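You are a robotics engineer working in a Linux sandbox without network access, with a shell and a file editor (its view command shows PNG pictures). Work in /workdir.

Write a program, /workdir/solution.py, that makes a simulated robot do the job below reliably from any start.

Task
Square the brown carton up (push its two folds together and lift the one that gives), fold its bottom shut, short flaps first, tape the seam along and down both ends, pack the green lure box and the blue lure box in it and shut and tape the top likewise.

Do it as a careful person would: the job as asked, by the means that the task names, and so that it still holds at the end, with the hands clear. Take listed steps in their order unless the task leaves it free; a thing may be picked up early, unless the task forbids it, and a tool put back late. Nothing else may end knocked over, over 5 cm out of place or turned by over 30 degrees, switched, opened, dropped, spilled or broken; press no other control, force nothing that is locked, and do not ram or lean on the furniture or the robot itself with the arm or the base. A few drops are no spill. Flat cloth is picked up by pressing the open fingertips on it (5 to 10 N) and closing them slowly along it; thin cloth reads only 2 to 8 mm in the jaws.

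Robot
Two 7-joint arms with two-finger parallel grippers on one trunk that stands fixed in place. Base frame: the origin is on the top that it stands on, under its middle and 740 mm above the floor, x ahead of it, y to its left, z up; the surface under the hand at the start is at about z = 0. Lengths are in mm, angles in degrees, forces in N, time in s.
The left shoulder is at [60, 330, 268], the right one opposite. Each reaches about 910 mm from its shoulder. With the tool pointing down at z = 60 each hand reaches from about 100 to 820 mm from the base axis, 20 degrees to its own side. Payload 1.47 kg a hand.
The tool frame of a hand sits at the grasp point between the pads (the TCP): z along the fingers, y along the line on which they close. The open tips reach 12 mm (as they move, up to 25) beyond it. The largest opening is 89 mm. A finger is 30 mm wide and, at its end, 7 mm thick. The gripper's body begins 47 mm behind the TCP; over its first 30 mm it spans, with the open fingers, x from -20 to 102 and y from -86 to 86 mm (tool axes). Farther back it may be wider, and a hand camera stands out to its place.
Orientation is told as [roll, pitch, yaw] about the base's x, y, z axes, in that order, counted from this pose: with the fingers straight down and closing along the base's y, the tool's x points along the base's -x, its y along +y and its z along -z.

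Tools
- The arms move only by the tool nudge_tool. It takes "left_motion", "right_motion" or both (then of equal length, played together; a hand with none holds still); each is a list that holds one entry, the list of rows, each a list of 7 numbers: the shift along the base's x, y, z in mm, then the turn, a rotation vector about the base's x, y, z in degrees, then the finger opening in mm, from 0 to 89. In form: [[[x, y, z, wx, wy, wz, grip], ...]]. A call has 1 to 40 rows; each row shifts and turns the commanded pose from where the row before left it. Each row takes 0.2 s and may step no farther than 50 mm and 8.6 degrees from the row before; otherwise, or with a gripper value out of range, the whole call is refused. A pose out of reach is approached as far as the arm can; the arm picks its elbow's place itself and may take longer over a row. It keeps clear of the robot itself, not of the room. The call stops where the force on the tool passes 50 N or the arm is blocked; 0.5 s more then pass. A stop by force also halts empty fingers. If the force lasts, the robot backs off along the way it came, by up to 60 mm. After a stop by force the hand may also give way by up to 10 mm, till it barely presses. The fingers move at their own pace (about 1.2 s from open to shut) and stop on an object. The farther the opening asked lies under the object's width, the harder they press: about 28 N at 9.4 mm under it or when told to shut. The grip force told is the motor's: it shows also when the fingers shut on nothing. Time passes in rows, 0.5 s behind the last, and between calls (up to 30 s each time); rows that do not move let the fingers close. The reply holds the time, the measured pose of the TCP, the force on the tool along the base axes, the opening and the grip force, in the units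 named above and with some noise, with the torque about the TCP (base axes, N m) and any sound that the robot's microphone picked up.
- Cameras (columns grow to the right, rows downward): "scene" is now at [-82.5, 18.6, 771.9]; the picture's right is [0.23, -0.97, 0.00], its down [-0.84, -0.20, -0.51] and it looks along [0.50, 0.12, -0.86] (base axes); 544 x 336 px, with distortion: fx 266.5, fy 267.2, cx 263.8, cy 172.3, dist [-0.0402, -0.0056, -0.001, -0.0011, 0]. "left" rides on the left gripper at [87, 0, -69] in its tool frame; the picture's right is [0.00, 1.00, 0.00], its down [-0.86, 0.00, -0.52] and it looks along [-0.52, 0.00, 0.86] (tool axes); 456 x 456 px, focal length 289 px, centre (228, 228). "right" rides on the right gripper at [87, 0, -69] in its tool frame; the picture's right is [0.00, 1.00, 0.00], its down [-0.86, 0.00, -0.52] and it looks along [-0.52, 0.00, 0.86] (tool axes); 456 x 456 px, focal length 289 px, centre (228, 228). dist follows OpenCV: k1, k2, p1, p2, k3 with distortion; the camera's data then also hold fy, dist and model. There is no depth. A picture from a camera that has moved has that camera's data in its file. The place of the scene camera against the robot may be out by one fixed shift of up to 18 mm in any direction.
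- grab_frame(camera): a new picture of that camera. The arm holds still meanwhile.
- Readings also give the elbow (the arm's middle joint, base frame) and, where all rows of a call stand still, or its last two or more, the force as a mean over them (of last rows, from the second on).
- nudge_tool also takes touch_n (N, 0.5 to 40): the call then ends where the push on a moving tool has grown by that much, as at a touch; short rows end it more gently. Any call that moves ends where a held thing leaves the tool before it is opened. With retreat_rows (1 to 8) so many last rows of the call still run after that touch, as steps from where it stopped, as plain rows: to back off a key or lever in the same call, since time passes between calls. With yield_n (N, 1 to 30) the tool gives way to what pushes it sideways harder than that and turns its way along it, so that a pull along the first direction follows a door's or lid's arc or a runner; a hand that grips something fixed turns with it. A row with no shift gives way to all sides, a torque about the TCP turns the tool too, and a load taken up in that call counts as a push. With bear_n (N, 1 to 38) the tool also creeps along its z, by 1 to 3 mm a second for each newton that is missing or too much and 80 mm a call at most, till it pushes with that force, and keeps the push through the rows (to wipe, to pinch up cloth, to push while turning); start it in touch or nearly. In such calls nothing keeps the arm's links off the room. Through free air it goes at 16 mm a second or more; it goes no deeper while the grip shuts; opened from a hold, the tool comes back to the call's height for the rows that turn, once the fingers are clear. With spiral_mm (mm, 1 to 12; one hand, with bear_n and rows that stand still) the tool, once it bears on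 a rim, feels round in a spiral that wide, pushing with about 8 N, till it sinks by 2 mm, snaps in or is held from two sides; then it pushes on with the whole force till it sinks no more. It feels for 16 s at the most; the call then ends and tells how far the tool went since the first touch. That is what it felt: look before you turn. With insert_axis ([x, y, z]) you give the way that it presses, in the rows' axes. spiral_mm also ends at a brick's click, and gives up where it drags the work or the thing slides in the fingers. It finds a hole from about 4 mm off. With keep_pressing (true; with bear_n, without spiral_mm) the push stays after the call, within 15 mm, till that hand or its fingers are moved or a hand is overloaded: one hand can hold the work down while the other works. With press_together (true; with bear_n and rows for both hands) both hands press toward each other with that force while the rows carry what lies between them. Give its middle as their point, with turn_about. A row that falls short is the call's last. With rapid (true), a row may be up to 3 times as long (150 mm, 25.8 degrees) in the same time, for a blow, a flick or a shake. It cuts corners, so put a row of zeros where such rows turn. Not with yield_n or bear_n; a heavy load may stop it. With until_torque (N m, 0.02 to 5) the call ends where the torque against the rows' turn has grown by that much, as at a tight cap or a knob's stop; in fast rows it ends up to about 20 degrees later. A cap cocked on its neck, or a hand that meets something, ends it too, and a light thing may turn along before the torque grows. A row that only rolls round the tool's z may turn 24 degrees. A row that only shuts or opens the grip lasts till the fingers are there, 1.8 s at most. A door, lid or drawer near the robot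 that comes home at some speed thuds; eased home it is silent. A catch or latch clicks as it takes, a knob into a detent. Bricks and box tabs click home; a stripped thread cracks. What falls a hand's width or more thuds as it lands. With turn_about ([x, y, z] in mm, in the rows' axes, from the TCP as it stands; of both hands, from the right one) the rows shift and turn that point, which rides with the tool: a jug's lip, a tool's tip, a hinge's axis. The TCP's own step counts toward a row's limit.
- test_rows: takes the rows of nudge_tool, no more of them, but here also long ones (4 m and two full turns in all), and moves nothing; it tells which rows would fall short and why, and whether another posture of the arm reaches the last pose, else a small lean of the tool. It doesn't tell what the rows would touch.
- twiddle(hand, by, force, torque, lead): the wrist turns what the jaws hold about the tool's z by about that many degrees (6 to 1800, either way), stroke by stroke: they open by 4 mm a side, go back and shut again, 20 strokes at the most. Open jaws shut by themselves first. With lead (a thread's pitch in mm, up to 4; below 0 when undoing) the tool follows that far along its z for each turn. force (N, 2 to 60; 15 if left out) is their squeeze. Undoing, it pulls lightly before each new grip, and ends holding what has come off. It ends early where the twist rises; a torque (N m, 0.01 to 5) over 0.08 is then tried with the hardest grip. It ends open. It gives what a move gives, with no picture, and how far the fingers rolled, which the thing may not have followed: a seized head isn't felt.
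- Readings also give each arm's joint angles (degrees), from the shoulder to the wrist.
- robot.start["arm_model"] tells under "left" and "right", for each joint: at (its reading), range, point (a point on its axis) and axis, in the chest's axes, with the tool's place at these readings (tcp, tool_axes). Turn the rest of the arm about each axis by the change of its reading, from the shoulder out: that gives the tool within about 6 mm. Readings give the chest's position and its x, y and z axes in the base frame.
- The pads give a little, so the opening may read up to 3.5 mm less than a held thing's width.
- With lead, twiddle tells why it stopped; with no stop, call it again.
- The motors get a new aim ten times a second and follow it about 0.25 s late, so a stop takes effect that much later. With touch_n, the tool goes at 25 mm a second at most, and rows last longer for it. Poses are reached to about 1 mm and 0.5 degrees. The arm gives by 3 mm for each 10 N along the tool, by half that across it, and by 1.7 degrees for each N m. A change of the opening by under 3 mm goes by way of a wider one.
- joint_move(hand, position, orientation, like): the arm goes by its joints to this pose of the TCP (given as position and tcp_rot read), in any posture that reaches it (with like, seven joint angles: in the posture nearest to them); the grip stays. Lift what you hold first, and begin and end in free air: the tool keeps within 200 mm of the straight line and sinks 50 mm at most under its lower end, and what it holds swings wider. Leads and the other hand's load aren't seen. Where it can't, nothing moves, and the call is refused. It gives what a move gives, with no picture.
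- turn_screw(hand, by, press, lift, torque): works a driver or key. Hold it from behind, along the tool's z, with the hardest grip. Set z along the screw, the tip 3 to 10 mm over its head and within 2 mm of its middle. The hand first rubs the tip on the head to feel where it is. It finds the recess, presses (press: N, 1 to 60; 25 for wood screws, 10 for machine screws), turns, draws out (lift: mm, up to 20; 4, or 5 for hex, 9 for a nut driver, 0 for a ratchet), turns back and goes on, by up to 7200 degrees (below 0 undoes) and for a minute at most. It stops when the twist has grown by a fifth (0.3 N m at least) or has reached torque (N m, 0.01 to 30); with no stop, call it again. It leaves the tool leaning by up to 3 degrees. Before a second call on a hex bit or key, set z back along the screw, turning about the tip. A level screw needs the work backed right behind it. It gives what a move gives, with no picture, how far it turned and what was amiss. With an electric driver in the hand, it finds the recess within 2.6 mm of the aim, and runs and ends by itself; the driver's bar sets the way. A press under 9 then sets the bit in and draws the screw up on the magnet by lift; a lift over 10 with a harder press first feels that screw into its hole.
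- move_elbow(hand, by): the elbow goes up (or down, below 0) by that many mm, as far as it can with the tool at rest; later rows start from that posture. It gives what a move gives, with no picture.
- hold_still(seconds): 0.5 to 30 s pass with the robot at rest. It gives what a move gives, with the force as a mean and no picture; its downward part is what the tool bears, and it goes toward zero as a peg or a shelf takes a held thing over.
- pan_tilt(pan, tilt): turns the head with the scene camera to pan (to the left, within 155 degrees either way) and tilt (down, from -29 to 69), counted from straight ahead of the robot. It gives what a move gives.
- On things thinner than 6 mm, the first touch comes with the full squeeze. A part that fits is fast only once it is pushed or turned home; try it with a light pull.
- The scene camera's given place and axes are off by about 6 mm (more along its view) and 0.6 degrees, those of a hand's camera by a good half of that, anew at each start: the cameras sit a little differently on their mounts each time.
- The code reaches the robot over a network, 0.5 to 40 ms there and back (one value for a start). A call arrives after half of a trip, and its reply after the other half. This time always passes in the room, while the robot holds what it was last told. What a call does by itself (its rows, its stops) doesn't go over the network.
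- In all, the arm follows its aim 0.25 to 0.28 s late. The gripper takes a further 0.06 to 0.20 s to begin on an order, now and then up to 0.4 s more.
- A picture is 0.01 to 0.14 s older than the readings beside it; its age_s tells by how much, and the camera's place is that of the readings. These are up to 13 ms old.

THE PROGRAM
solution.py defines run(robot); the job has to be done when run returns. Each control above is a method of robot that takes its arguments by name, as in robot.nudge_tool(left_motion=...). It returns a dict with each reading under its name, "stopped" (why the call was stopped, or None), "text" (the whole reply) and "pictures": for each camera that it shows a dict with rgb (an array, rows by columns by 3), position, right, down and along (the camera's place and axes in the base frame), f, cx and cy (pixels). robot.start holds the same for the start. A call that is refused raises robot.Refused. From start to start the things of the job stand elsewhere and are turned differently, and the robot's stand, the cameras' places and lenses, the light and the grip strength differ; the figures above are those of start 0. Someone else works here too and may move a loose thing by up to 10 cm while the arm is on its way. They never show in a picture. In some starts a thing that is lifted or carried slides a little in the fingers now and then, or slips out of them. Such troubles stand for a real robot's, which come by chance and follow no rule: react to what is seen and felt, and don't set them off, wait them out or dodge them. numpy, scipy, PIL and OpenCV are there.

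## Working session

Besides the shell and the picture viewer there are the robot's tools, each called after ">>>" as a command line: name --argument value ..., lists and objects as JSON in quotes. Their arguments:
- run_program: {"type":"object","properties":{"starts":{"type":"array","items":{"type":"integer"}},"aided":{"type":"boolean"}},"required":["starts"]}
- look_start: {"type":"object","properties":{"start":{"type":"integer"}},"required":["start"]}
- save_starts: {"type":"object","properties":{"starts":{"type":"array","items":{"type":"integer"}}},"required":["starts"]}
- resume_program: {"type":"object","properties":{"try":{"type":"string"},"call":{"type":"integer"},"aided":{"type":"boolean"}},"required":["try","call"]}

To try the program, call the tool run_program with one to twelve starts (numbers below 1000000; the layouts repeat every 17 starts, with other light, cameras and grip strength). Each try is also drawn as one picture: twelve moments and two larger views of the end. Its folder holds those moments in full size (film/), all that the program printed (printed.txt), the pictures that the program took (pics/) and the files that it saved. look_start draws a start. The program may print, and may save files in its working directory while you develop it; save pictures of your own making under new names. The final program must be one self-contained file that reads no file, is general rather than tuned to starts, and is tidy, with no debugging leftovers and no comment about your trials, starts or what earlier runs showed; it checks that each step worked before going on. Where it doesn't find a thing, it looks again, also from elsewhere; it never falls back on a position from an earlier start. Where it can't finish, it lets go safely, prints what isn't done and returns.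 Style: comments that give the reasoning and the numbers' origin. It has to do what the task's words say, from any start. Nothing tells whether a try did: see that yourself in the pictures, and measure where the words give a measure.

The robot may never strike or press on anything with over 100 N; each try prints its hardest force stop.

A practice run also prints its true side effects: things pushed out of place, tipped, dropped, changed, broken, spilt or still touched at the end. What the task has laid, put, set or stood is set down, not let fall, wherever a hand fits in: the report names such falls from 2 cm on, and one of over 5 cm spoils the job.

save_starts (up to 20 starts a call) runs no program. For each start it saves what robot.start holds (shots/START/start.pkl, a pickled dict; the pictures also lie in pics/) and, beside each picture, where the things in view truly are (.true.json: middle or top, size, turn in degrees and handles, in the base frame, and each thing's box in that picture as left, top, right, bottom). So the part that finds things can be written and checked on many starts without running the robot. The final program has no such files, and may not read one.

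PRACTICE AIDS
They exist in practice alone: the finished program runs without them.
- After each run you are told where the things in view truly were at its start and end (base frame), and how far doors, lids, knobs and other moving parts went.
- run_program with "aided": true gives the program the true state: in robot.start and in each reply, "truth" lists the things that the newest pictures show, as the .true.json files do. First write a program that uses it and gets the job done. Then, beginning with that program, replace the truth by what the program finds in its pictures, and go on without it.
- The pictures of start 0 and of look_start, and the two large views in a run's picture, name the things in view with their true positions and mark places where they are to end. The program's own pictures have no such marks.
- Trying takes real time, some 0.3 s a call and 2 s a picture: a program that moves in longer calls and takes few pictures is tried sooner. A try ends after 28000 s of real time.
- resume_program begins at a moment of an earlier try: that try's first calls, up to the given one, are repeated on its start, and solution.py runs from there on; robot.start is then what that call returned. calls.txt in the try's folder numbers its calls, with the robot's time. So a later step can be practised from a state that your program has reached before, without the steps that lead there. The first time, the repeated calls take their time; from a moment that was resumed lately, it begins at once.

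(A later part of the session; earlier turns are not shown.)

```bash
cd /workdir; cat src/c_eyes.py
```

```text
# ---------------------------------------------------------------------------------------------
# Seeing: each thing is found by fitting its outline to the pixels of its colour
# ---------------------------------------------------------------------------------------------

FREE_BENCH = (-45, -680), (495, 395)      # within these corners only the job's things and two socks lie
USUAL_BENCH = vec(.12, -.17)              # its tint under these lamps
LOOKOUTS = [(LEFT, vec(230, 200, 430)), (LEFT, vec(300, -35, 500)), (RIGHT, vec(250, -250, 430)), (RIGHT, vec(230, -480, 430))]
NOT_CARTON = ('gun', *LURES)              # the roll and the labels look a little like card
SKEWS = (-45, -25, 0, 25, 45)
BALL = np.array([unit(v) for v in itertools.product((-1, 0, 1), repeat=3) if any(v)]) * 1.05


def ramp(values, low, high):
    return np.clip((values - low) / (high - low), 0, 1).astype(np.float32)


def ring(middle, radius):
    return middle + radius * np.array([heading(angle) for angle in range(0, 360, 15)])


def sleeve(skew=0., short=0., far=0., near=0., lower=0.):
    """The corners of the carton's walls and flaps about its middle, with the walls upright.

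    The upper flaps are folded in by the angles short, far and near, and the lower ones by lower."""
    across = rot(Z, -skew) @ X
    panels = []
    for side in (1, -1):
        for middle, run, crease, angle in ((across * side * SHORT / 2, Y * LONG / 2, LONG_CREASE, far if side > 0 else near),
                                           (Y * side * LONG / 2, across * SHORT / 2, SHORT_CREASE, short)):
            out = unit(np.cross(run, Z))
            out *= np.sign(out @ middle)
            bend = [middle + out * CARD / 2 + Z * crease * up for up in (-1, 1)]
            edge = [at + FLAP * (Z * up * cos(fold) - out * sin(fold)) for at, up, fold in zip(bend, (-1, 1), (lower, angle))]
            for one, other in ((edge[0], bend[0]), bend, (bend[1], edge[1])):
                thick = unit(np.cross(run, other - one)) * CARD / 2
                panels.append([end + a * run + b * thick for end in (one, other) for a in (-1, 1) for b in (-1, 1)])
    return np.array(panels)


def standing_shape(x, y, yaw, skew, waist, flaps):
    return sleeve(skew, *flaps, 90 * (waist < HALF_OPEN)) @ rot(Z, yaw - 90).T + vec(x, y, waist)


def lying_shape(x, y, yaw, opened):
    """On a long wall, with the left fold at x, y."""
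    fold = rot(Z, opened - 90) @ X * -SHORT / 2 + Y * LONG / 2
    across = heading(yaw)
    return (sleeve(90 - opened) - fold) @ np.array([Z, across, np.cross(Z, across)]) + vec(x, y, CARD)


def red_parts(origin, axes):
    """The gun's hub and handle."""
    parts = ring(ROLL_AT + Z * ROLL_TOP, HUB_RADIUS), block_corners((HANDLE_AT, np.eye(3), HANDLE_SIZE / 2))
    return [origin + part @ axes.T for part in parts]


class View:
    """One picture without lens distortion. Its tints are the log ratios of red and blue to green."""

    def __init__(self, picture):
        rgb = picture['rgb'].astype(np.float32)
        self.position = vec(*picture['position'])
        self.axes = np.array([picture[axis] for axis in ('right', 'down', 'along')], float)
        self.focal = vec(picture['f'], picture.get('fy', picture['f']))
        self.centre = vec(picture['cx'], picture['cy'])
        if 'dist' in picture:
            lens = np.vstack([np.column_stack([np.diag(self.focal), self.centre - .5]), Z])
            rgb = cv2.undistort(rgb, lens, vec(*picture['dist']))
        if rgb.shape[0] > 400:      # a hand's camera is close enough to spare half its pixels
            rgb = cv2.resize(rgb, None, fx=.5, fy=.5, interpolation=cv2.INTER_AREA)
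            self.focal, self.centre = self.focal / 2, self.centre / 2
        logs = np.log(rgb + 4)      # the 4 keeps the grain of dark pixels from looking coloured
        self.light, self.tint = logs.mean(axis=2), logs[..., [0, 2]] - logs[..., [1]]
        self.size = np.array(rgb.shape[1::-1])
        self.seen = np.ones_like(self.light)

    def project(self, points):
        local = (points - self.position) @ self.axes.T
        return np.clip(local[..., :2] / np.maximum(local[..., 2:], 10) * self.focal + self.centre, -2000, 2000)

    def on_plane(self, height):
        """Where each pixel's ray meets a level plane."""
        pixels = np.stack(np.meshgrid(*map(np.arange, self.size)), axis=-1) + .5
        rays = (pixels - self.centre) / self.focal @ self.axes[:2] + self.axes[2]
        return self.position + rays * (height - self.position[2]) / np.minimum(rays[..., 2:], -1e-3)

    def over_bench(self, height=0.):
        places = self.on_plane(height)[..., :2]
        return ((places > FREE_BENCH[0]) & (places < FREE_BENCH[1])).all(axis=-1)

    def sample(self, layer, points):
        """A layer's values at a grid of points."""
        return cv2.remap(layer, (self.project(points) - .5).astype(np.float32), None, cv2.INTER_LINEAR)

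    def paint(self, solids, low=(0, 0), high=None, fine=4):
        """How much of each pixel some convex solids cover."""
        size = (self.size if high is None else high) - np.array(low)
        canvas = np.zeros(size[::-1] * fine, np.uint8)
        for solid in solids:
            corners = np.round(((self.project(solid) - low) * fine - .5) * 16).astype(np.int32)
            cv2.fillConvexPoly(canvas, cv2.convexHull(corners), 255, cv2.LINE_8, 4)
        return cv2.resize(canvas, size.tolist(), interpolation=cv2.INTER_AREA).astype(np.float32) / 255

    def hide(self, solids):
        self.seen *= 1 - self.paint([s for s in solids if ((s - self.position) @ self.axes[2]).max() > 30], fine=1)

    def bench_tint(self):
        """The commonest of the paler colours that lie on the bench."""
        samples = self.tint[self.over_bench() & (self.seen > 0) & (self.light > 3.7)]
        samples = samples[(np.abs(samples - USUAL_BENCH) < .25).all(axis=1)]
        if len(samples) < 500:
            return None
        return np.median(samples[np.abs(samples - np.median(samples, axis=0)).sum(axis=1) < .15], axis=0)

    def sort_colours(self, bench):
        """Against the bench, card reads (0.3, -0.4), the gun (1.1, -0.2), tape (0.5, -1), green
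        (-0.4, -0.45) and blue (-0.4, 0.45). Each ramp is centred about half way there."""
        red, blue = np.moveaxis(self.tint - bench, 2, 0)
        # Card in the shade has the tape's tint, but only tape is brighter in red than the bench is.
        glow = self.light + self.tint @ vec(2, -1) / 3 - np.median(self.light[np.hypot(red, blue) < .1].tolist() or 0)
        self.colour = {'card': ramp(np.minimum(2.6 * red, -2 * blue), .2, .6), 'red': ramp(red + blue, .15, .55),
                       'tape': ramp(np.minimum(-blue, 2.5 * red), .5, .75) * ramp(glow, -.1, .15),
                       'green': ramp(np.minimum(-red, .1 - blue), .04, .24), 'blue': ramp(np.minimum(blue, .05 - red), .08, .28)}

    def agreement(self, solids, marked, known):
        """Overlap over union of some solids and the marked pixels near them, as far as these are known.
        It counts for less if most of their corners are out of sight."""
        painted = self.paint(solids, fine=2)
        near = cv2.dilate(painted, np.ones((15, 15))) * known
        overlap = (np.minimum(painted, marked) * near).sum() / ((np.maximum(painted, marked) * near).sum() + 20)
        return overlap * min(self.sample(self.seen, np.vstack(solids)[None]).mean() / .5, 1)

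    def fit(self, shape, start, spread, marked, known, blurs=(6, 3, 1.2)):
        """The values for which shape(*values) covers the marked pixels best, by Gauss-Newton from coarse
        to fine. spread tells how far each value may be expected to lie from its start."""
        start, spread = vec(*start), vec(*spread)
        values = start.copy()
        for blur in blurs:
            outline = self.project(np.vstack(shape(*values)))
            low = np.clip(outline.min(axis=0) - 4 * blur - 4, 0, self.size - 2).astype(int)
            high = np.clip(outline.max(axis=0) + 4 * blur + 4, low + 2, self.size).astype(int)
            window = np.s_[low[1]:high[1], low[0]:high[0]]

            def miss(values):
                painted = self.paint(shape(*values), low, high, 4 if blur < 2 else 2)
                return cv2.GaussianBlur((painted - marked[window]) * known[window], (0, 0), blur).ravel().astype(float)

            # Each value is tried by as much as shifts the outline by half the blur.
            moved = [np.abs(self.project(np.vstack(shape(*(values + .1 * d)))) - outline).max() for d in np.eye(len(values))]
            steps = np.minimum(.05 * blur / (vec(*moved) + 1e-9), spread)
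            trust = .5 / blur / spread ** 2        # an edge's place is good to about 0.15 pixels
            for turn in range(8):
                if turn % 4 == 0:
                    slopes = np.column_stack([miss(values + d) - miss(values - d) for d in np.diag(steps)]) / (2 * steps)
                change = np.linalg.solve(slopes.T @ slopes + np.diag(trust), slopes.T @ miss(values) + trust * (values - start))
                change /= max(np.abs(change / steps).max() / 4, 1)
                values -= change
                if np.abs(change / steps).max() < .1:
                    break
        return values

    def search(self, shape, guesses, spread, marked, known, blob, tries=2):
        """Shift each guess (x, y, ...) onto a blob, and fit the likeliest. Tells the agreement and the values."""
        places = self.on_plane(np.vstack(shape(*guesses[0]))[:, 2].mean())[..., :2].reshape(-1, 2)

        def centred(guess):
            guess = vec(*guess)
            guess[:2] += np.average(places, 0, blob.ravel()) - np.vstack(shape(*guess)).mean(axis=0)[:2]
            painted = self.paint(shape(*guess), fine=1) * self.seen + 1e-9
            guess[:2] += np.clip(np.average(places, 0, blob.ravel()) - np.average(places, 0, painted.ravel()), -60, 60)
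            return guess

        guesses = sorted(map(centred, guesses), key=lambda guess: -self.agreement(shape(*guess), marked, known))
        fits = [self.fit(shape, guess, spread, marked, known) for guess in guesses[:tries]]
        return max(((self.agreement(shape(*values), marked, known), values) for values in fits), key=lambda pair: pair[0])

    def largest(self, marked, height, joined=1):
        """The largest patch of marked pixels over the free bench, and its area in square mm at that height."""
        patches = (marked * self.seen > .5) & self.over_bench(height)
        count, labels = cv2.connectedComponents(cv2.dilate(patches.astype(np.uint8), np.ones((joined, joined))))
        depth = (self.on_plane(height) - self.position) @ self.axes[2]
        areas = np.bincount(labels[patches], depth[patches] ** 3, count) / self.focal.prod() / (self.position[2] - height)
        return (patches & (labels == areas.argmax())).astype(np.float32), areas.max()

    # ----- the things -----

    def card(self):
        """Beyond the free bench, the floor and the leaflet's drawings look like card and tell nothing."""
        # Mixed pixels lean to the brighter bench, which moves an outline in by half a pixel.
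        marked = (self.colour['card'] + cv2.dilate(self.colour['card'], cv2.getStructuringElement(cv2.MORPH_CROSS, (3, 3)))) / 2
        return marked, self.seen * np.where(self.over_bench(), 1, 1 - marked).astype(np.float32)

    def find_lying(self, guesses):
        """guesses are pairs of a yaw and an angle of opening."""
        marked, known = self.card()
        blob, area = self.largest(marked * known, 10)
        if area < 20000:
            return 0, None, None, None
        flat = max(opened for _, opened in guesses) < 10
        score, (x, y, yaw, opened) = self.search(lying_shape, [(0, 0, *guess) for guess in guesses],
                                                 (200, 200, 50, .1 if flat else 30), marked, known, blob, 3)
        fold, across = vec(x, y, 0), heading(yaw)
        if flat and self.slit(fold, across) < self.slit(fold - across * FLAT, -across):
            fold, across = fold - across * FLAT, -across
        return score, fold, across, opened

    def slit(self, fold, across):
        """How dark a line shows between the flaps, a short wall's length from a fold."""
        lengthwise = np.outer(np.r_[-110:-49:5, 50:111:5], np.cross(across, Z))
        points = fold + Z * 13 - np.outer(SHORT + np.arange(-21, 22, 1.5), across)[:, None] + lengthwise
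        weights = self.sample(self.seen, points).min(axis=0)
        profile = self.sample(self.light, points) @ weights / (weights.sum() + 3)
        return ((profile[:-8] + profile[8:]) / 2 - profile[4:-4]).max()

    def find_standing(self, waist, stages, skews=(0,)):
        """The carton with its upper flaps at the likeliest of some stages. A later stage must agree clearly
        better, for card that it leaves unexplained costs nothing where the leaflet lies behind it."""
        marked, known = self.card()
        blob, area = self.largest(marked * known, 0)
        guesses = [(0, 0, yaw, skew) for yaw in range(15, 181, 15) for skew in skews]
        best = 0, None
        for flaps in stages if area > 15000 else ():
            score, (x, y, yaw, skew) = self.search(lambda *values: standing_shape(*values, waist, flaps), guesses,
                                                   (200, 200, 50, 20 if len(skews) > 1 else 1.5), marked, known, blob)
            if score > best[0] + .04:
                best = score, Carton(vec(x, y, 0), heading(yaw % 180), waist, skew, flaps)
        return best

    def lure_near(self, place, yaws, reach):
        """Glare washes a lure box's colour out, so it is found by the straight edges of its top.

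        reach is how far off the place it may lie, along and across itself. Tells the share of
        its rim that shows an edge, its middle and its direction."""
        length, width = (LURE_BOX[:2] / 4).astype(int) * 2      # in cells of 2 mm
        u, v = np.meshgrid(*[2. * np.arange(-half, half + 1) for half in (vec(length, width) + reach) // 2])
        best = []
        for yaw in yaws:
            axes = gun_axes(heading(yaw))
            grid = place + Z * LURE_BOX[2] / 2 + u[..., None] * axes[:, 0] + v[..., None] * axes[:, 1]
            light, seen = self.sample(self.light, grid), self.sample(self.seen, grid)
            shares = []
            for way, window in ((0, (length - 4, 1)), (1, (1, width - 4))):
                # The label's edge lies 2 cells within the box's, and may stand in for it.
                slope = np.abs(np.gradient(cv2.blur(light, (9, 1) if way == 0 else (1, 9)), axis=way))
                edge = cv2.GaussianBlur(ramp(slope, .015, .09) * seen + .3 * (1 - seen), (0, 0), 1)
                edge, apart = cv2.blur(edge, window) + 1e-3, (width, length)[way] // 2
                shares.append(np.sqrt(np.roll(edge, apart, way) * np.roll(edge, -apart, way)))
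            share = (.65 * shares[0] + .35 * shares[1])[width // 2:-width // 2, length // 2:-length // 2]
            row, column = np.unravel_index(share.argmax(), share.shape)
            best.append((share.max(), level(grid[row + width // 2, column + length // 2], place[2]), axes[:, 0]))
        return max(best, key=lambda found: found[0])

    def find_lure(self, name):
        blob, area = self.largest(self.colour[name], LURE_BOX[2], 3)
        if area < 500:
            return 0, None, None
        seed = np.average(self.on_plane(LURE_BOX[2]).reshape(-1, 3), 0, blob.ravel())
        _, middle, along = self.lure_near(level(seed, LURE_BOX[2] / 2), range(0, 180, 5), (66, 20))
        return self.lure_near(middle, yaw_of(along) + np.arange(-4, 5), (8, 8))

    def find_gun(self):
        """The hub is a round red patch; the handle may point any way from there."""
        def shape(x, y, yaw):
            axes = gun_axes(heading(yaw))
            return red_parts(vec(x, y, 0) - axes @ ROLL_AT, axes)

        marked, places = self.colour['red'], self.on_plane(ROLL_TOP)
        depth = cv2.distanceTransform(((marked > .5) & self.over_bench(ROLL_TOP)).astype(np.uint8), cv2.DIST_L2, 5)
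        radius = depth * ((places - self.position) @ self.axes[2]) / self.focal[0]
        hubs = (depth == cv2.dilate(depth, np.ones((9, 9)))) & (radius > HUB_RADIUS / 2) & (places[..., 1] < -100)
        count, _, _, pixels = cv2.connectedComponentsWithStats(cv2.dilate(hubs.astype(np.uint8), np.ones((5, 5))))
        best = 0, None, None
        for column, row in pixels[1:].round().astype(int):
            x, y, _ = places[row, column]
            yaw = max(range(0, 360, 4), key=lambda yaw: self.agreement(shape(x, y, yaw)[1:], marked, self.seen))
            x, y, yaw = self.fit(shape, (x, y, yaw), (50, 50, 30), marked, self.seen, (3, 1.2))
            hub, handle = shape(x, y, yaw)      # a little of the handle must show, or its direction is a guess
            score = min(self.agreement([hub, handle], marked, self.seen), 5 * self.agreement([handle], marked, self.seen))
            if score > best[0]:
                best = score, vec(x, y, 0) - gun_axes(heading(yaw)) @ ROLL_AT, heading(yaw)
        return best


def finger_solids(opening):
    """The fingers and their links in the tool's axes, a little too large."""
    return [block_corners(block_between((-x, opening / 2 + inner, low), (x, opening / 2 + outer, tip_length(opening) + high))) * vec(1, side, 1)
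            for side in (1, -1) for x, inner, outer, low, high in ((17, -1, 12, -40, 2), (20, 0, 24, -70, -18), (21, 0, 42, -70, -45))]


class Eyes:
    """Takes pictures, finds the things in them, and keeps the rig's map of the things up to date."""

    def __init__(self, rig):
        self.rig = rig
        self.bench = {}                                   # its tint in each camera
        self.correction = np.zeros(3), np.eye(3)          # of the head camera's place and axes
        self.held_offset = np.zeros(3)                    # the right camera's error at the held gun

    def picture(self, camera='scene', ignoring=(), arms=True):
        """A view in which the robot and some of the things count as unseen."""
        rig = self.rig
        if camera in HANDS and rig.width(camera) < 1.5:      # shut fingers would hide the middle of the view
            rig.set_grip(**{camera: 60})
        view = View(rig.call('grab_frame', camera=camera)['pictures'][camera])
        if camera == 'scene':
            view.position, view.axes = view.position + self.correction[0], view.axes @ self.correction[1].T
        for hand in HANDS:
            tcp, axes = rig.measured(hand)
            view.hide([tcp + solid @ axes.T for solid in finger_solids(rig.width(hand))])
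            if arms:
                middles, radii = rig.arm[hand].balls(rig.posture(hand)[None], rig.load[hand])
                count = len(ARM_BALLS) if hand == camera else len(radii)
                view.hide([middle + BALL * radius for middle, radius in zip(middles[0, :count], radii)])
                view.hide([np.vstack([ring(level(rig.arm[hand].base, z), radius) for z, radius in ((0, 66), (250, 52))])])
        if arms:
            view.hide([block_corners(block_between((-100, -30, 0), (x, 30, z))) for x, z in ((15, 130), (-40, 500))])     # the mast
        view.hide([block_corners((*rig.things[name][:2], rig.things[name][2] + 3)) for name in ignoring if name in rig.things])
        if self.bench.get(camera) is None:
            self.bench[camera] = view.bench_tint()
        view.sort_colours(USUAL_BENCH if self.bench[camera] is None else self.bench[camera])
        return view

    def from_above(self, hand, place, side=X, ignoring=()):
        self.rig.travel(hand, [looking_down(place, side)])
        return self.picture(hand, ignoring)

    def seek(self, name, find, least, camera='scene', ignoring=()):
        """What find tells of a thing, once it scores high enough: first in the camera that usually
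        sees it, then from above with each empty hand, beginning where it was last."""
        rig = self.rig
        score, *found = find(self.picture(camera, ignoring))
        last = rig.things[name][0] if name in rig.things else WORK_PLACE
        for hand, place in sorted(LOOKOUTS, key=lambda lookout: np.linalg.norm(level(lookout[1] - last))):
            if score < least and not rig.holds(hand):
                score, *found = find(self.from_above(hand, place, X, ignoring))
                rig.rest(hand)
        if score < least:
            raise Trouble(f'the {name} is not to be seen as it should be')
        return found

    def lying(self, opened=False):
        """The lying carton's left fold, the way to that from its other fold, and how far it has opened."""
        if opened:      # then it looks alike from both ends, but it cannot have turned far
            guesses = [(yaw, angle) for yaw in range(45, 136, 15) for angle in (10, 40, 70)]
        else:
            guesses = [(yaw, 2) for yaw in range(0, 180, 15)]
        fold, across, angle = self.seek('carton', lambda view: view.find_lying(guesses), .8, ignoring=NOT_CARTON)
        middle, axes, half = flat_block(fold, across)
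        rise = Z * SHORT / 2 * sin(max(angle - 2, 0))
        self.rig.things['carton'] = middle + rise, axes, half + rise
        return fold, across, angle

    def standing(self, waist, *stages, skews=(0,)):
        carton, = self.seek('carton', lambda view: view.find_standing(waist, stages, skews), .8, ignoring=NOT_CARTON)
        self.rig.things['carton'] = carton.block()
        return carton

    def stands(self):
        """Whether the open carton looks more like standing than like lying."""
        view = self.picture(ignoring=NOT_CARTON)
        return (view.find_standing(HALF_OPEN, [OPEN], SKEWS)[0]
                > view.find_lying([(yaw, angle) for yaw in range(15, 181, 15) for angle in (40, 70)])[0])

    def taped(self, carton):
        """For each cm along the seam, from right to left, whether tape lies on both its sides."""
        view = self.picture()
        points = np.array([[carton.at(ahead, along, carton.top) for along in range(-100, 101, 10)] for ahead in (-8, 8)])
        return view.sample(view.colour['tape'], points).min(axis=0) > .5

    def wall_up(self, carton):
        """Whether a plain wall faces up: that is evenly lit, while the inside is only half as bright as the rim."""
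        view = self.picture()
        points = np.array([[carton.at(ahead, along, carton.top) for along in range(-80, 81, 10)] for ahead in range(-60, 61, 10)])
        return np.ptp(np.median(view.sample(view.light, points), axis=1)) < .35

    def lure(self, name):
        middle, along = self.seek(name, lambda view: view.find_lure(name), .55)
        self.rig.things[name] = lure_block(middle, along)
        return middle, along

    def lure_below(self, hand, block):
        """A lure box's middle and direction, if a hand's camera sees it near where it is expected."""
        middle, axes, _ = block
        score, middle, along = self.picture(hand).lure_near(middle, yaw_of(axes[:, 0]) + np.arange(-14, 15, 2), (36, 24))
        return (middle, along) if score > .55 else None

    def holds_lure(self, carton, name):
        """Whether a lure box shows inside the open carton, to the head camera or from above."""
        inside = block_corners((carton.at(0, 0, carton.top / 2), carton.block()[1], vec(SHORT, LONG, carton.top) / 2 - 8))

        def shows(view):
            area = (view.paint([inside]) * view.colour[name] * view.seen).sum()
            return area * np.linalg.norm(view.position - carton.middle) ** 2 / view.focal.prod() > 500

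        if shows(self.picture()):
            return True
        view = self.from_above(LEFT, carton.at(0, 0, 400))
        self.rig.rest(LEFT)
        return shows(view)

    def gun(self, search=True):
        if search:
            origin, forward = self.seek('gun', View.find_gun, .65, RIGHT)
        else:
            score, origin, forward = self.picture(RIGHT).find_gun()
            if score < .65:
                raise Trouble('the tape gun is not where it was')
        self.rig.things['gun'] = origin + Z * ROLL_TOP / 2, gun_axes(forward), vec(154, 63, ROLL_TOP / 2 + 2)
        return origin, forward

    def held_gun(self, on_bench=False):
        """How the gun lies in the right hand, from its hub: the fingers' slant and their place on it. While
        it is still on the bench this is known, and the picture tells the camera's own error instead."""
        view, (tcp, tool) = self.picture(RIGHT, arms=False), self.rig.measured(RIGHT)
        marked = view.colour['red']

        def hub(slant, slid, offset):
            origin, axes = gun_in_hand(slant, GUN_GRASP + X * slid)
            return red_parts(tcp + tool @ (origin + offset), tool @ axes)[:1]

        if on_bench:
            self.held_offset = view.fit(lambda *offset: hub(GUN_SLANT, 0, offset), (0, 0, 0), (8, 8, 8), marked, view.seen)
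        slant, slid = view.fit(lambda *values: hub(*values, self.held_offset), (GUN_SLANT, 0), (6, 6), marked, view.seen)
        if view.agreement(hub(slant, slid, self.held_offset), marked, view.seen) < .75:
            raise Trouble('the tape gun does not sit in the fingers as it should')
        return slant, GUN_GRASP + X * slid

    def calibrate(self, place, sides):
        """The head camera's place is only known to 20 mm. Correct it so that it sees the flat carton
        where the left hand's camera does, from a place above and on some sides of the fingers."""
        roughly = self.lying()[1]
        guesses = [(yaw_of(roughly) + turn, 2) for turn in (-15, 0, 15)]
        found = [self.from_above(LEFT, place, side, NOT_CARTON).find_lying(guesses) for side in sides]
        self.rig.rest(LEFT)
        if min(score for score, *_ in found) < .8:
            raise Trouble('the left camera does not see the flat carton')
        middle = np.mean([fold - across * FLAT / 2 for _, fold, across, _ in found], axis=0)
        across = unit(sum(across * np.sign(across @ roughly) for _, _, across, _ in found))
        self.correction = np.zeros(3), np.eye(3)
        view = self.picture(ignoring=NOT_CARTON)
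        score, seen_fold, seen_across, _ = view.find_lying(guesses)
        if score < .8 or np.linalg.norm(seen_fold - seen_across * FLAT / 2 - middle) > 50:
            raise Trouble('the cameras disagree about the flat carton')
        solids = lying_shape(*(middle + across * FLAT / 2)[:2], yaw_of(across), 2) - middle

        def correction(values):
            return values[:2] @ view.axes[:2], Rotation.from_rotvec(values[2:5], degrees=True).as_matrix()

        def shape(*values):
            shift, turn = correction(values)
            return view.position + (middle + solids * (1 + values[5]) - view.position - shift) @ turn

        # The spreads are the stated errors of the camera's place and axes. The outline's size is left
        # free, for it tells more about the picture's blur than about the camera's distance.
        self.correction = correction(view.fit(shape, np.zeros(6), (10, 10, .6, .6, .6, .03), *view.card()))
```

```bash
cd /workdir; sed -n 1,400p src/d_job.py
```

```text
# ---------------------------------------------------------------------------------------------
# The job
# ---------------------------------------------------------------------------------------------

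OVERVIEW = vec(220, -80, 500)                    # from here a hand's camera sees the flat carton wherever it lies
GUN_STATION = vec(270, -510, 0), heading(13)     # where the gun is easy to pick up

# The bench that the carton and the hands round it need; the second block is under the left camera
# while that hand leans back from the rising wall.
WORK_AREA = [block_between((70, -330, 0), (470, 20, 60)), block_between((190, 20, 0), (470, 135, 60)),
             block_between((285, 135, 0), (355, 270, 60))]

ATTEMPTS = 5
TOP_FORCE, END_FORCE = 7.5, 6.6      # tape takes from 4 N on; on an end wall, over 6 lever the jaws open
GUN_LIFT = vec(20, 10, 170)      # steeply, for the roller points at a basket
TAIL = 36.             # how far the roller runs down each end; with the tape's free end that makes the leaflet's 50
ROLLER_OUT = END + ROLLER_RADIUS
# The gun's way back over the carton, as stations: along the seam, above the top, rise of the handle.
TO_LEFT_END = [(-100, 60, 45), (END, 45, 60), (ROLLER_OUT + 20, 10, 82), (ROLLER_OUT + 10, -TAIL, 92)]
# Balls round the fingertips and knuckles of jaws that are 80 open.
OPEN_JAWS = np.array([[x, side * y, z, radius] for side in (1, -1)
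                      for x, y, z, radius in ((-9, 44, 5, 6), (9, 44, 5, 6), (0, 50, -25, 16), (0, 62, -60, 22))])


class Job:
    def __init__(self, robot):
        self.rig = Rig(robot)
        self.eyes = Eyes(self.rig)
        self.gun_home = None        # where the gun was found
        self.gun_in_hand = None     # its origin and axes in the right tool's frame
        self.put_back = None        # how to be rid of what a hand is carrying
        self.loose = list(LURES)    # the lure boxes that are not packed yet
        self.over_carton = set()    # and those that have been lifted to be packed

    def let_go(self):
        """Put down what is being carried, and bring the hands up and away from whatever they touch."""
        rig = self.rig
        put_back, self.put_back = self.put_back, None
        if put_back:
            try:
                put_back()
            except Trouble:
                self.put_back = put_back if any(map(rig.holds, HANDS)) else None
                if self.put_back:
                    raise
        for hand in HANDS:
            rig.load[hand] = NO_LOAD
            if rig.holds(hand):
                rig.set_grip(**{hand: min(rig.width(hand) + 7, 89)})
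        for hand in sorted(HANDS, key=lambda hand: -rig.pose[hand][0][2]):
            rise = 280 - rig.pose[hand][0][2]
            if rise > 0:
                with contextlib.suppress(Trouble):      # as high as it goes will do
                    rig.go(hand, backed_off(rig.pose[hand], 15), shifted(backed_off(rig.pose[hand], 15), Z * rise), step=25)
        rig.rest(*sorted(HANDS, key=lambda hand: SIDE[hand] * rig.pose[hand][0][1], reverse=True))

    def recover(self):
        for _ in range(3):
            try:
                return self.let_go()
            except (Trouble, self.rig.robot.Refused) as trouble:
                print(f'Could not get the hands clear: {trouble}.')

    def tare(self, hand):
        """What a hand reads in free air, with whatever it holds."""
        self.rig.go(hand, self.rig.pose[hand], settle=6)
        return self.rig.force(hand)

    def survey(self):
        rig = self.rig
        rig.call('pan_tilt', pan=0, tilt=62)
        rig.rest(*HANDS)
        self.gun_home = self.eyes.gun()
        for name in LURES:
            self.eyes.lure(name)
        self.eyes.calibrate(OVERVIEW, [-X])

    def slide(self, options, obstacles=()):
        """Draw something flat over the bench under the two open fingertips. Of some options
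        (hand, lean, poses) the most upright one is taken that leaves the arm enough room."""
        rig = self.rig
        hand, _, poses = max(options, key=lambda option: min(rig.margin(
            option[0], [shifted(option[2][0], Z * 110)] + option[2], obstacles), 20) - abs(option[1]) / 10)
        rig.travel(hand, [shifted(poses[0], Z * 110)] + poses)
        rig.go(hand, shifted(poses[0], Z * 10), grip=89)
        if not rig.go(hand, shifted(poses[0], -Z * 14), step=3, touch_n=3):
            raise Trouble('the fingers met nothing to slide')
        rig.go(hand, *[(level(tcp, rig.pose[hand][0][2]), axes) for tcp, axes in poses[1:]], step=15, bear_n=8)
        rig.pose[hand] = rig.measured(hand)
        rig.shift(hand, Z * 120)
        rig.rest(hand)

    # ----- the lure boxes -----

    @staticmethod
    def on_lure(middle, camera, lean):
        """The pose that holds a lure box across its width, with the pads 18 mm down its sides.

        A hand that must lean away from something also holds the box farther toward that end."""
        return middle - camera * 2.2 * lean + Z * (20 + .1 * lean), upright(camera, -lean)

    def lure_way(self, place, camera, end, lean, height):
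        grasp = self.on_lure(place, camera, lean)
        away = level(grasp[0] - self.rig.arm[LEFT].base)        # it rises slantwise, off the left shoulder
        away *= max(215 / np.linalg.norm(away) - 1, 0) / 190
        return [shifted(grasp, (Z + away) * 120), grasp, shifted(grasp, (Z + away) * height), shifted(end, Z * height), end]

    def plan_lure(self, name, goals, height, leans):
        """How best to take a lure box to one of some goals (middle, camera direction).

        Tells the merit, the hand, the camera's direction on taking it, the lean and the last pose."""
        rig = self.rig
        middle, along = self.eyes.lure(name)
        others = [block for other, block in rig.things.items() if other != name]
        best = None
        for lean, hand, camera in itertools.product(leans, HANDS, (along, -along)):
            for goal in goals:
                way = self.lure_way(middle, camera, self.on_lure(*goal, lean), lean, height)
                jaws = way[1][0] + OPEN_JAWS[:, :3] @ way[1][1].T
                margin = min(rig.margin(hand, way[:2], [rig.things['carton']]), 30,
                             *(3 * (block_distance(jaws, block) - OPEN_JAWS[:, 3]).min() for block in others))
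                if best is not None and margin - .3 * lean < best[0]:
                    break
                merit = min(rig.margin(hand, way), margin) - .3 * lean - .03 * np.linalg.norm(turn_between(way[0][1], way[-1][1]))
                if best is None or merit > best[0]:
                    best = merit, hand, camera, lean, way[-1]
            if best[0] > 22:
                break
        return best

    def carry_lure(self, name, plan, height, opening):
        rig = self.rig
        _, hand, camera, lean, end = plan
        rig.set_grip(**{hand: 80})
        rig.travel(hand, self.lure_way(rig.things[name][0], camera, end, lean, height))
        seen = self.eyes.lure_below(hand, rig.things[name])
        way = seen and self.lure_way(seen[0], seen[1] * np.sign(seen[1] @ camera), end, lean, height)
        if not way or not rig.reaches(hand, way):
            raise Trouble(f'the {name} lure box is not where it was')
        rig.go(hand, shifted(way[1], Z * 45))
        if rig.go(hand, way[1], step=5, touch_n=6):
            raise Trouble(f'the fingers landed on something beside the {name} lure box')
        rig.set_grip(**{hand: 0})
        if abs(rig.width(hand) - LURE_BOX[1]) > 5:
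            raise Trouble(f'the {name} lure box is not in the fingers')

        def put(above, pose, opening):
            rig.go(hand, above, step=30)
            if not (rig.go(hand, shifted(pose, Z * 20), step=5, touch_n=10) or rig.go(hand, shifted(pose, -Z * 20), step=2.5, touch_n=3)):
                raise Trouble('the lure box found no ground')
            if rig.pose[hand][0][2] > pose[0][2] + 15:
                raise Trouble('the lure box has landed on something')
            self.put_back, rig.load[hand] = None, NO_LOAD
            rig.set_grip(**{hand: opening})
            rig.shift(hand, Z * max(height, 110), step=25)

        def put_back():
            if rig.holds(hand):
                rig.go(hand, (level(rig.pose[hand][0], way[2][0][2]), rig.pose[hand][1]), step=30)
                put(way[2], way[1], 75)

        del rig.things[name]
        rig.load[hand] = np.array([[x, 0, 20, 30] for x in (-60, 0, 60)])
        self.put_back = put_back
        rig.go(hand, way[2], step=30)
        put(way[3], end, opening)
        return hand

    def parking_place(self, name, sweep, gap):
        """The nearest place on the left where a lure box is out of the carton's way by some gap."""
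        here = self.rig.things[name]
        others = [block for other, block in self.rig.things.items() if other != name]
        others.append(block_between((-100, 270, 0), (120, 395, 200)))      # the left arm's foot
        places = [lure_block(vec(x, y, 0), heading(yaw))
                  for x in range(70, 311, 15) for y in range(60, 361, 15) for yaw in (0, 30, 60, 90, 120, 150)]
        # Within 215 of the left arm's foot a box is hard to take up again.
        places.sort(key=lambda place: np.linalg.norm(place[0] - here[0]) + 60 * (1 - abs(place[1][:, 0] @ here[1][:, 0]))
                    + 6 * max(215 - np.linalg.norm(level(place[0] - self.rig.arm[LEFT].base)), 0))
        for place in places:
            if (rim(place)[:, 1].max() < 385 and all(gap_between(place, block) > gap for block in (*WORK_AREA, *sweep))
                    and all(gap_between(place, block) > 28 for block in others + ROOM[5:])):
                return place[0], place[1][:, 0]
        raise Trouble(f'there is no room to set the {name} lure box aside')

    def drag_lure(self, name, goal, direction):
        """Where the open jaws have no room beside a lure box, the fingertips draw it away by its top."""
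        rig = self.rig
        middle, axes, _ = rig.things[name]
        turn = wrap(yaw_of(direction) - yaw_of(axes[:, 0]), 180)
        self.slide([(hand, lean, [on_tips(level(middle + (goal - middle) * t, LURE_BOX[2]),
                                          upright(rot(Z, turn * t) @ axes[:, 1] * sign, lean), 89) for t in np.linspace(0, 1, 6)])
                    for hand in HANDS for sign in (1, -1) for lean in (5, 20, 35, -20, -35)], [rig.things['carton']])

    def set_aside(self, name, sweep=(), gap=14):
        goal, along = self.parking_place(name, sweep, gap)
        plan = self.plan_lure(name, [(goal, along), (goal, -along)], 42, (0, 14, 26))
        if plan[0] > -5:
            self.rig.rest(self.carry_lure(name, plan, 42, 75))
        else:
            self.drag_lure(name, goal, along)

    def make_room(self, sweep=()):
        """Set aside the lure boxes that lie where the carton is worked on, or on the blocks that it will sweep."""
        rig = self.rig
        for gap in (14, 14, 22, 30, 30):       # the head camera may see a box nearer than it is
            for name in self.loose:
                self.eyes.lure(name)
            in_the_way = [name for name in self.loose if min(gap_between(rig.things[name], block) for block in (*WORK_AREA, *sweep)) < 0]
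            if not in_the_way:
                return
            self.set_aside(max(in_the_way, key=lambda name: rig.things[name][0][1]), sweep, gap)
        raise Trouble('the lure boxes stay in the way')

    # ----- squaring the carton up -----

    def drag_way(self, fold, across, count):
        """Places (left fold, direction) that the flat carton passes on its way to be squared.

        It turns about the fingers, and keeps back where a corner would swing into the leaflet."""
        turn = wrap(90 - yaw_of(across))
        start, end = fold - across * DRAG_AT, SQUARING_FOLD - Y * DRAG_AT
        way = []
        for t in np.linspace(0, 1, count + 1):
            direction = rot(Z, turn * t) @ across
            fold_now = start + (end - start) * t + direction * DRAG_AT
            beyond = rim(flat_block(fold_now, direction))[:, 0].max() - SQUARING_FOLD[0] - HALF_OPEN
            way.append((fold_now - X * max(beyond, 0) * (t > 0), direction))
        return way

    def place_flat(self):
        """Slide the flat carton to where both hands can work on its folds."""
        rig = self.rig
        twist = before = 0.
        for _ in range(5):
            self.make_room([flat_block(*place) for place in self.drag_way(*self.eyes.lying()[:2], 10)])
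            fold, across, _ = self.eyes.lying()
            turn = wrap(90 - yaw_of(across))
            if np.linalg.norm(fold - SQUARING_FOLD) < 12 and abs(turn) < 3:
                return fold, across
            # The fingertips slip round on the card. So they turn farther, by what the last slide showed.
            followed = np.clip((before - turn) / twist, .4, 1) if abs(twist) > 5 else 1
            twist, before = np.clip(turn / followed, -max(abs(turn), 60), max(abs(turn), 60)), turn
            self.slide([(LEFT, lean, [
                on_tips(place - direction * DRAG_AT + Z * 13, upright(rot(Z, twist * step / 10) @ across * sign, lean * sign), 89)
                for step, (place, direction) in enumerate(self.drag_way(fold, across, 10))])
                for sign in (-1, 1) for lean in (0, 15, 30)])
        raise Trouble('the flat carton does not slide into place')

    def aim_camera(self):
        """Set the head camera finely at the work place: from two opposite sides, the hand camera's own error cancels."""
        fold, across = self.place_flat()
        self.eyes.calibrate(level(fold - across * FLAT / 2, 380), [X, -X])

    def square_up(self):
        """The left fingers stop the left fold; the right ones push the other, which gives, and lift it."""
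        rig = self.rig
        if self.eyes.lying(opened=True)[2] > 30:
            return
        fold, across = self.place_flat()

        def edge_at(point, axes):
            return point - axes @ vec(-15, 0, tip_length(0)), axes

        def lifted(angle):
            """The right fold swings about the crease 150 away; the fingers stay pressed into it by the bite."""
            bite = np.interp(angle, (2, 6, 14, 30, 80, 110), (19, 19, 9, 5, 5, 0))
            radius = np.interp(angle, (80, 120), (SHORT, SHORT - 15))
            return across * (bite - radius * cos(angle) - CARD * sin(angle)) + Z * radius * sin(angle)

        def swing(*angles):
            rig.go(RIGHT, *[shifted(touch, across * 19 + lifted(angle) - lifted(2)) for angle in np.hstack(angles)])

        stop = edge_at(fold + Z * 2, upright(across, 2))
        leant = [edge_at(fold + Z * (1 + 30 * sin(lean)), upright(across, lean)) for lean in range(6, 27, 4)]
        pusher = edge_at(fold - across * FLAT + Z, upright(-across, -3))
        rig.set_grip(left=0, right=0)
        before = {LEFT: shifted(stop, across * 12), RIGHT: shifted(pusher, -across * 12)}
        rig.travel(LEFT, [shifted(before[LEFT], Z * 130), stop] + leant)
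        rig.travel(RIGHT, [shifted(before[RIGHT], Z * 130), pusher] + [
            shifted(pusher, lifted(angle) - lifted(0)) for angle in (30, 60, 98)], mind_other=False)
        rig.move({hand: [shifted(before[hand], Z * 9)] for hand in HANDS}, step=25)
        rig.move({hand: [before[hand]] for hand in HANDS}, step=1.5)      # the tips may graze the bench
        rig.go(LEFT, stop, step=5)
        if not rig.shift(RIGHT, across * 30, step=3, touch_n=8):
            raise Trouble('the fingers did not meet the folds')
        touch = rig.pose[RIGHT]
        rig.shift(RIGHT, across * 19, step=3)
        swing(np.linspace(3, 8, 7), np.linspace(10.5, 55, 17))
        rig.go(LEFT, *leant)       # the left wall is coming up where the hand was
        swing(np.linspace(58, 98, 15))
        rig.wait(30)               # creases that are held past square spring back less
        swing(np.linspace(95, 30, 23))
        rig.move({RIGHT: [shifted(rig.pose[RIGHT], (Z - across) * 30), shifted(rig.pose[RIGHT], Z * 170 - across * 50)],
                  LEFT: [shifted(rig.pose[LEFT], (Z + across) * 30), (fold + across * 60 + Z * 200, upright(across))]})
        rig.rest(RIGHT, LEFT)
        if self.eyes.lying(opened=True)[2] < 30:
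            raise Trouble('the carton did not open')

    def stand_up(self):
        """Take the opened carton by a bottom flap and stand it bottom up."""
        rig = self.rig
        if self.eyes.stands():
            return
        self.make_room()
        fold, across, opened = self.eyes.lying(opened=True)
        ahead = np.cross(across, Z)
        crease = fold + (across + Z) * CARD / 2
        # The hand comes down at 59 degrees onto the flap's end, so that it is still above the carton
        # after a quarter turn. Its body cannot lean with the wall by more than 32 degrees.
        square = attitude(ahead * cos(59) - Z * sin(59), Z)
        square_at = crease - ahead * (HALF_OPEN - 2) + Z * 100
        pinch = swung((square_at, square), crease, rot(ahead, 90 - opened))[0], rot(ahead, min(90 - opened, 32)) @ square
        righted = [swung((square_at, square), crease, rot(ahead, lean)) for lean in np.linspace(min(90 - opened, 32), 0, 6)]
        middle, aim = crease - across * (LONG + CARD) / 2 + Z * (SHORT + CARD) / 2, vec(250, WORK_PLACE[1], 0)
        turned = []
        for t in np.linspace(0, 1, 13):
            place = level(middle + (aim - middle) * t, np.interp(t, (0, .5, 1), (115, 200, 200)))
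            turn = rot(Z, wrap(90 - yaw_of(across)) * t) @ rot(across, 90 * t)
            turned.append((place + turn @ (square_at - middle), turn @ square))
        # Hanging from one flap, the carton droops by 6 degrees.
        hanging = swung(turned[-1], turned[-1][0] - Z * 80, rot(X, -5.8))
        hanging = level(hanging[0], 2 * HALF_OPEN + 22), hanging[1]
        # It comes down behind the top flap's edge, more steeply so that its wrist keeps off the head's mast.
        before = pinch[0] - ahead * 33 + Z * 12, rot(pinch[1][:, 1], -12) @ pinch[1]
        above = shifted(before, across * 20 + Z * 75)
        rig.set_grip(left=65)
        rig.travel(LEFT, [above, before, pinch] + righted + turned + [hanging])
        rig.go(LEFT, before)
        rig.go(LEFT, pinch, step=15)
        rig.set_grip(left=0)
        if not 2 < rig.width(LEFT) < 12:
            raise Trouble('the flap is not in the fingers')

        def set_down():
            if rig.holds(LEFT) and not rig.shift(LEFT, -Z * 220, step=4, touch_n=2):
                raise Trouble('the carton found no ground')

        rig.load[LEFT], self.put_back = np.array([[0, 0, 0, 20]]), set_down
        rig.go(LEFT, *righted, *turned, hanging)
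        set_down()
        rig.load[LEFT], self.put_back = NO_LOAD, None
        rig.set_grip(left=50)
        rig.shift(LEFT, vec(20, 0, 100))
        rig.things['carton'] = Carton(aim, Y, HALF_OPEN).block()
        rig.rest(LEFT)
        if not self.eyes.stands():
            raise Trouble('the carton does not stand')

    def set_square(self):
        """The carton still stands as a rhomboid: shear it past square by its end flaps till it stays."""
        beyond = 40.        # creases that are held for 20 s spring back by about so much
        for _ in range(4):
            carton = self.eyes.standing(HALF_OPEN, OPEN, skews=SKEWS)
            if abs(carton.skew) < 3.5 and carton.in_place():
                return
            self.make_room()
            self.shear(carton, 0 if abs(carton.skew) < 3.5 else -np.sign(carton.skew) * beyond)
            beyond += 2
        raise Trouble('the carton does not stay square')

    def shear(self, carton, skew):
        """Pinch both end flaps, shear the carton so far, and leave it square at the work place."""
        rig = self.rig

        def pinch(hand, middle, across, skew):
            along = rot(Z, 90 + skew) @ across
            return level(middle + along * SIDE[hand] * (LONG + CARD) / 2, 2 * HALF_OPEN - 13), upright(across)

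        def way(hand, one, other):
            (a, b), (c, d), (e, f) = zip(one, other)
            return [pinch(hand, a + (b - a) * t, unit(c + (d - c) * t), e + (f - e) * t) for t in np.linspace(0, 1, 19)]

        found, beyond, square = (carton.middle, carton.across, carton.skew), (vec(230, WORK_PLACE[1], 0), X, skew), (WORK_PLACE, X, 0)
        rig.set_grip(left=70, right=70)
        for hand in HANDS:
            rig.travel(hand, [shifted(pinch(hand, *found), Z * 80)] + [pinch(hand, *state) for state in (found, beyond, square)], mind_other=False)
        rig.move({hand: [shifted(pinch(hand, *found), Z * 35)] for hand in HANDS})
        if rig.move({hand: [pinch(hand, *found)] for hand in HANDS}, step=5, touch_n=5):
            raise Trouble('the fingers landed on a flap')
        rig.set_grip(left=0, right=0)
        if not all(2 < rig.width(hand) < 7 for hand in HANDS):
            raise Trouble('the flaps are not in the fingers')
        if skew:
            rig.move({hand: way(hand, found, beyond) for hand in HANDS})
            rig.wait(20)
        rig.move({hand: way(hand, beyond if skew else found, square) for hand in HANDS})
        rig.set_grip(left=50, right=50)
        rig.move({hand: [shifted(rig.pose[hand], Z * 80)] for hand in HANDS})
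        rig.things['carton'] = Carton(WORK_PLACE, Y, HALF_OPEN).block()
        rig.rest(RIGHT, LEFT)

    # ----- the flaps -----

    def fold_pair(self, carton, outward, lean, opening, radius, angle, back):
        """Fold two facing flaps at once, so that the pushes cancel and the light carton stays put."""
        rig = self.rig

        def at(hand, angle):
            return carton.on_flap(outward[hand], upright(outward[hand], lean), angle, radius, opening)
```

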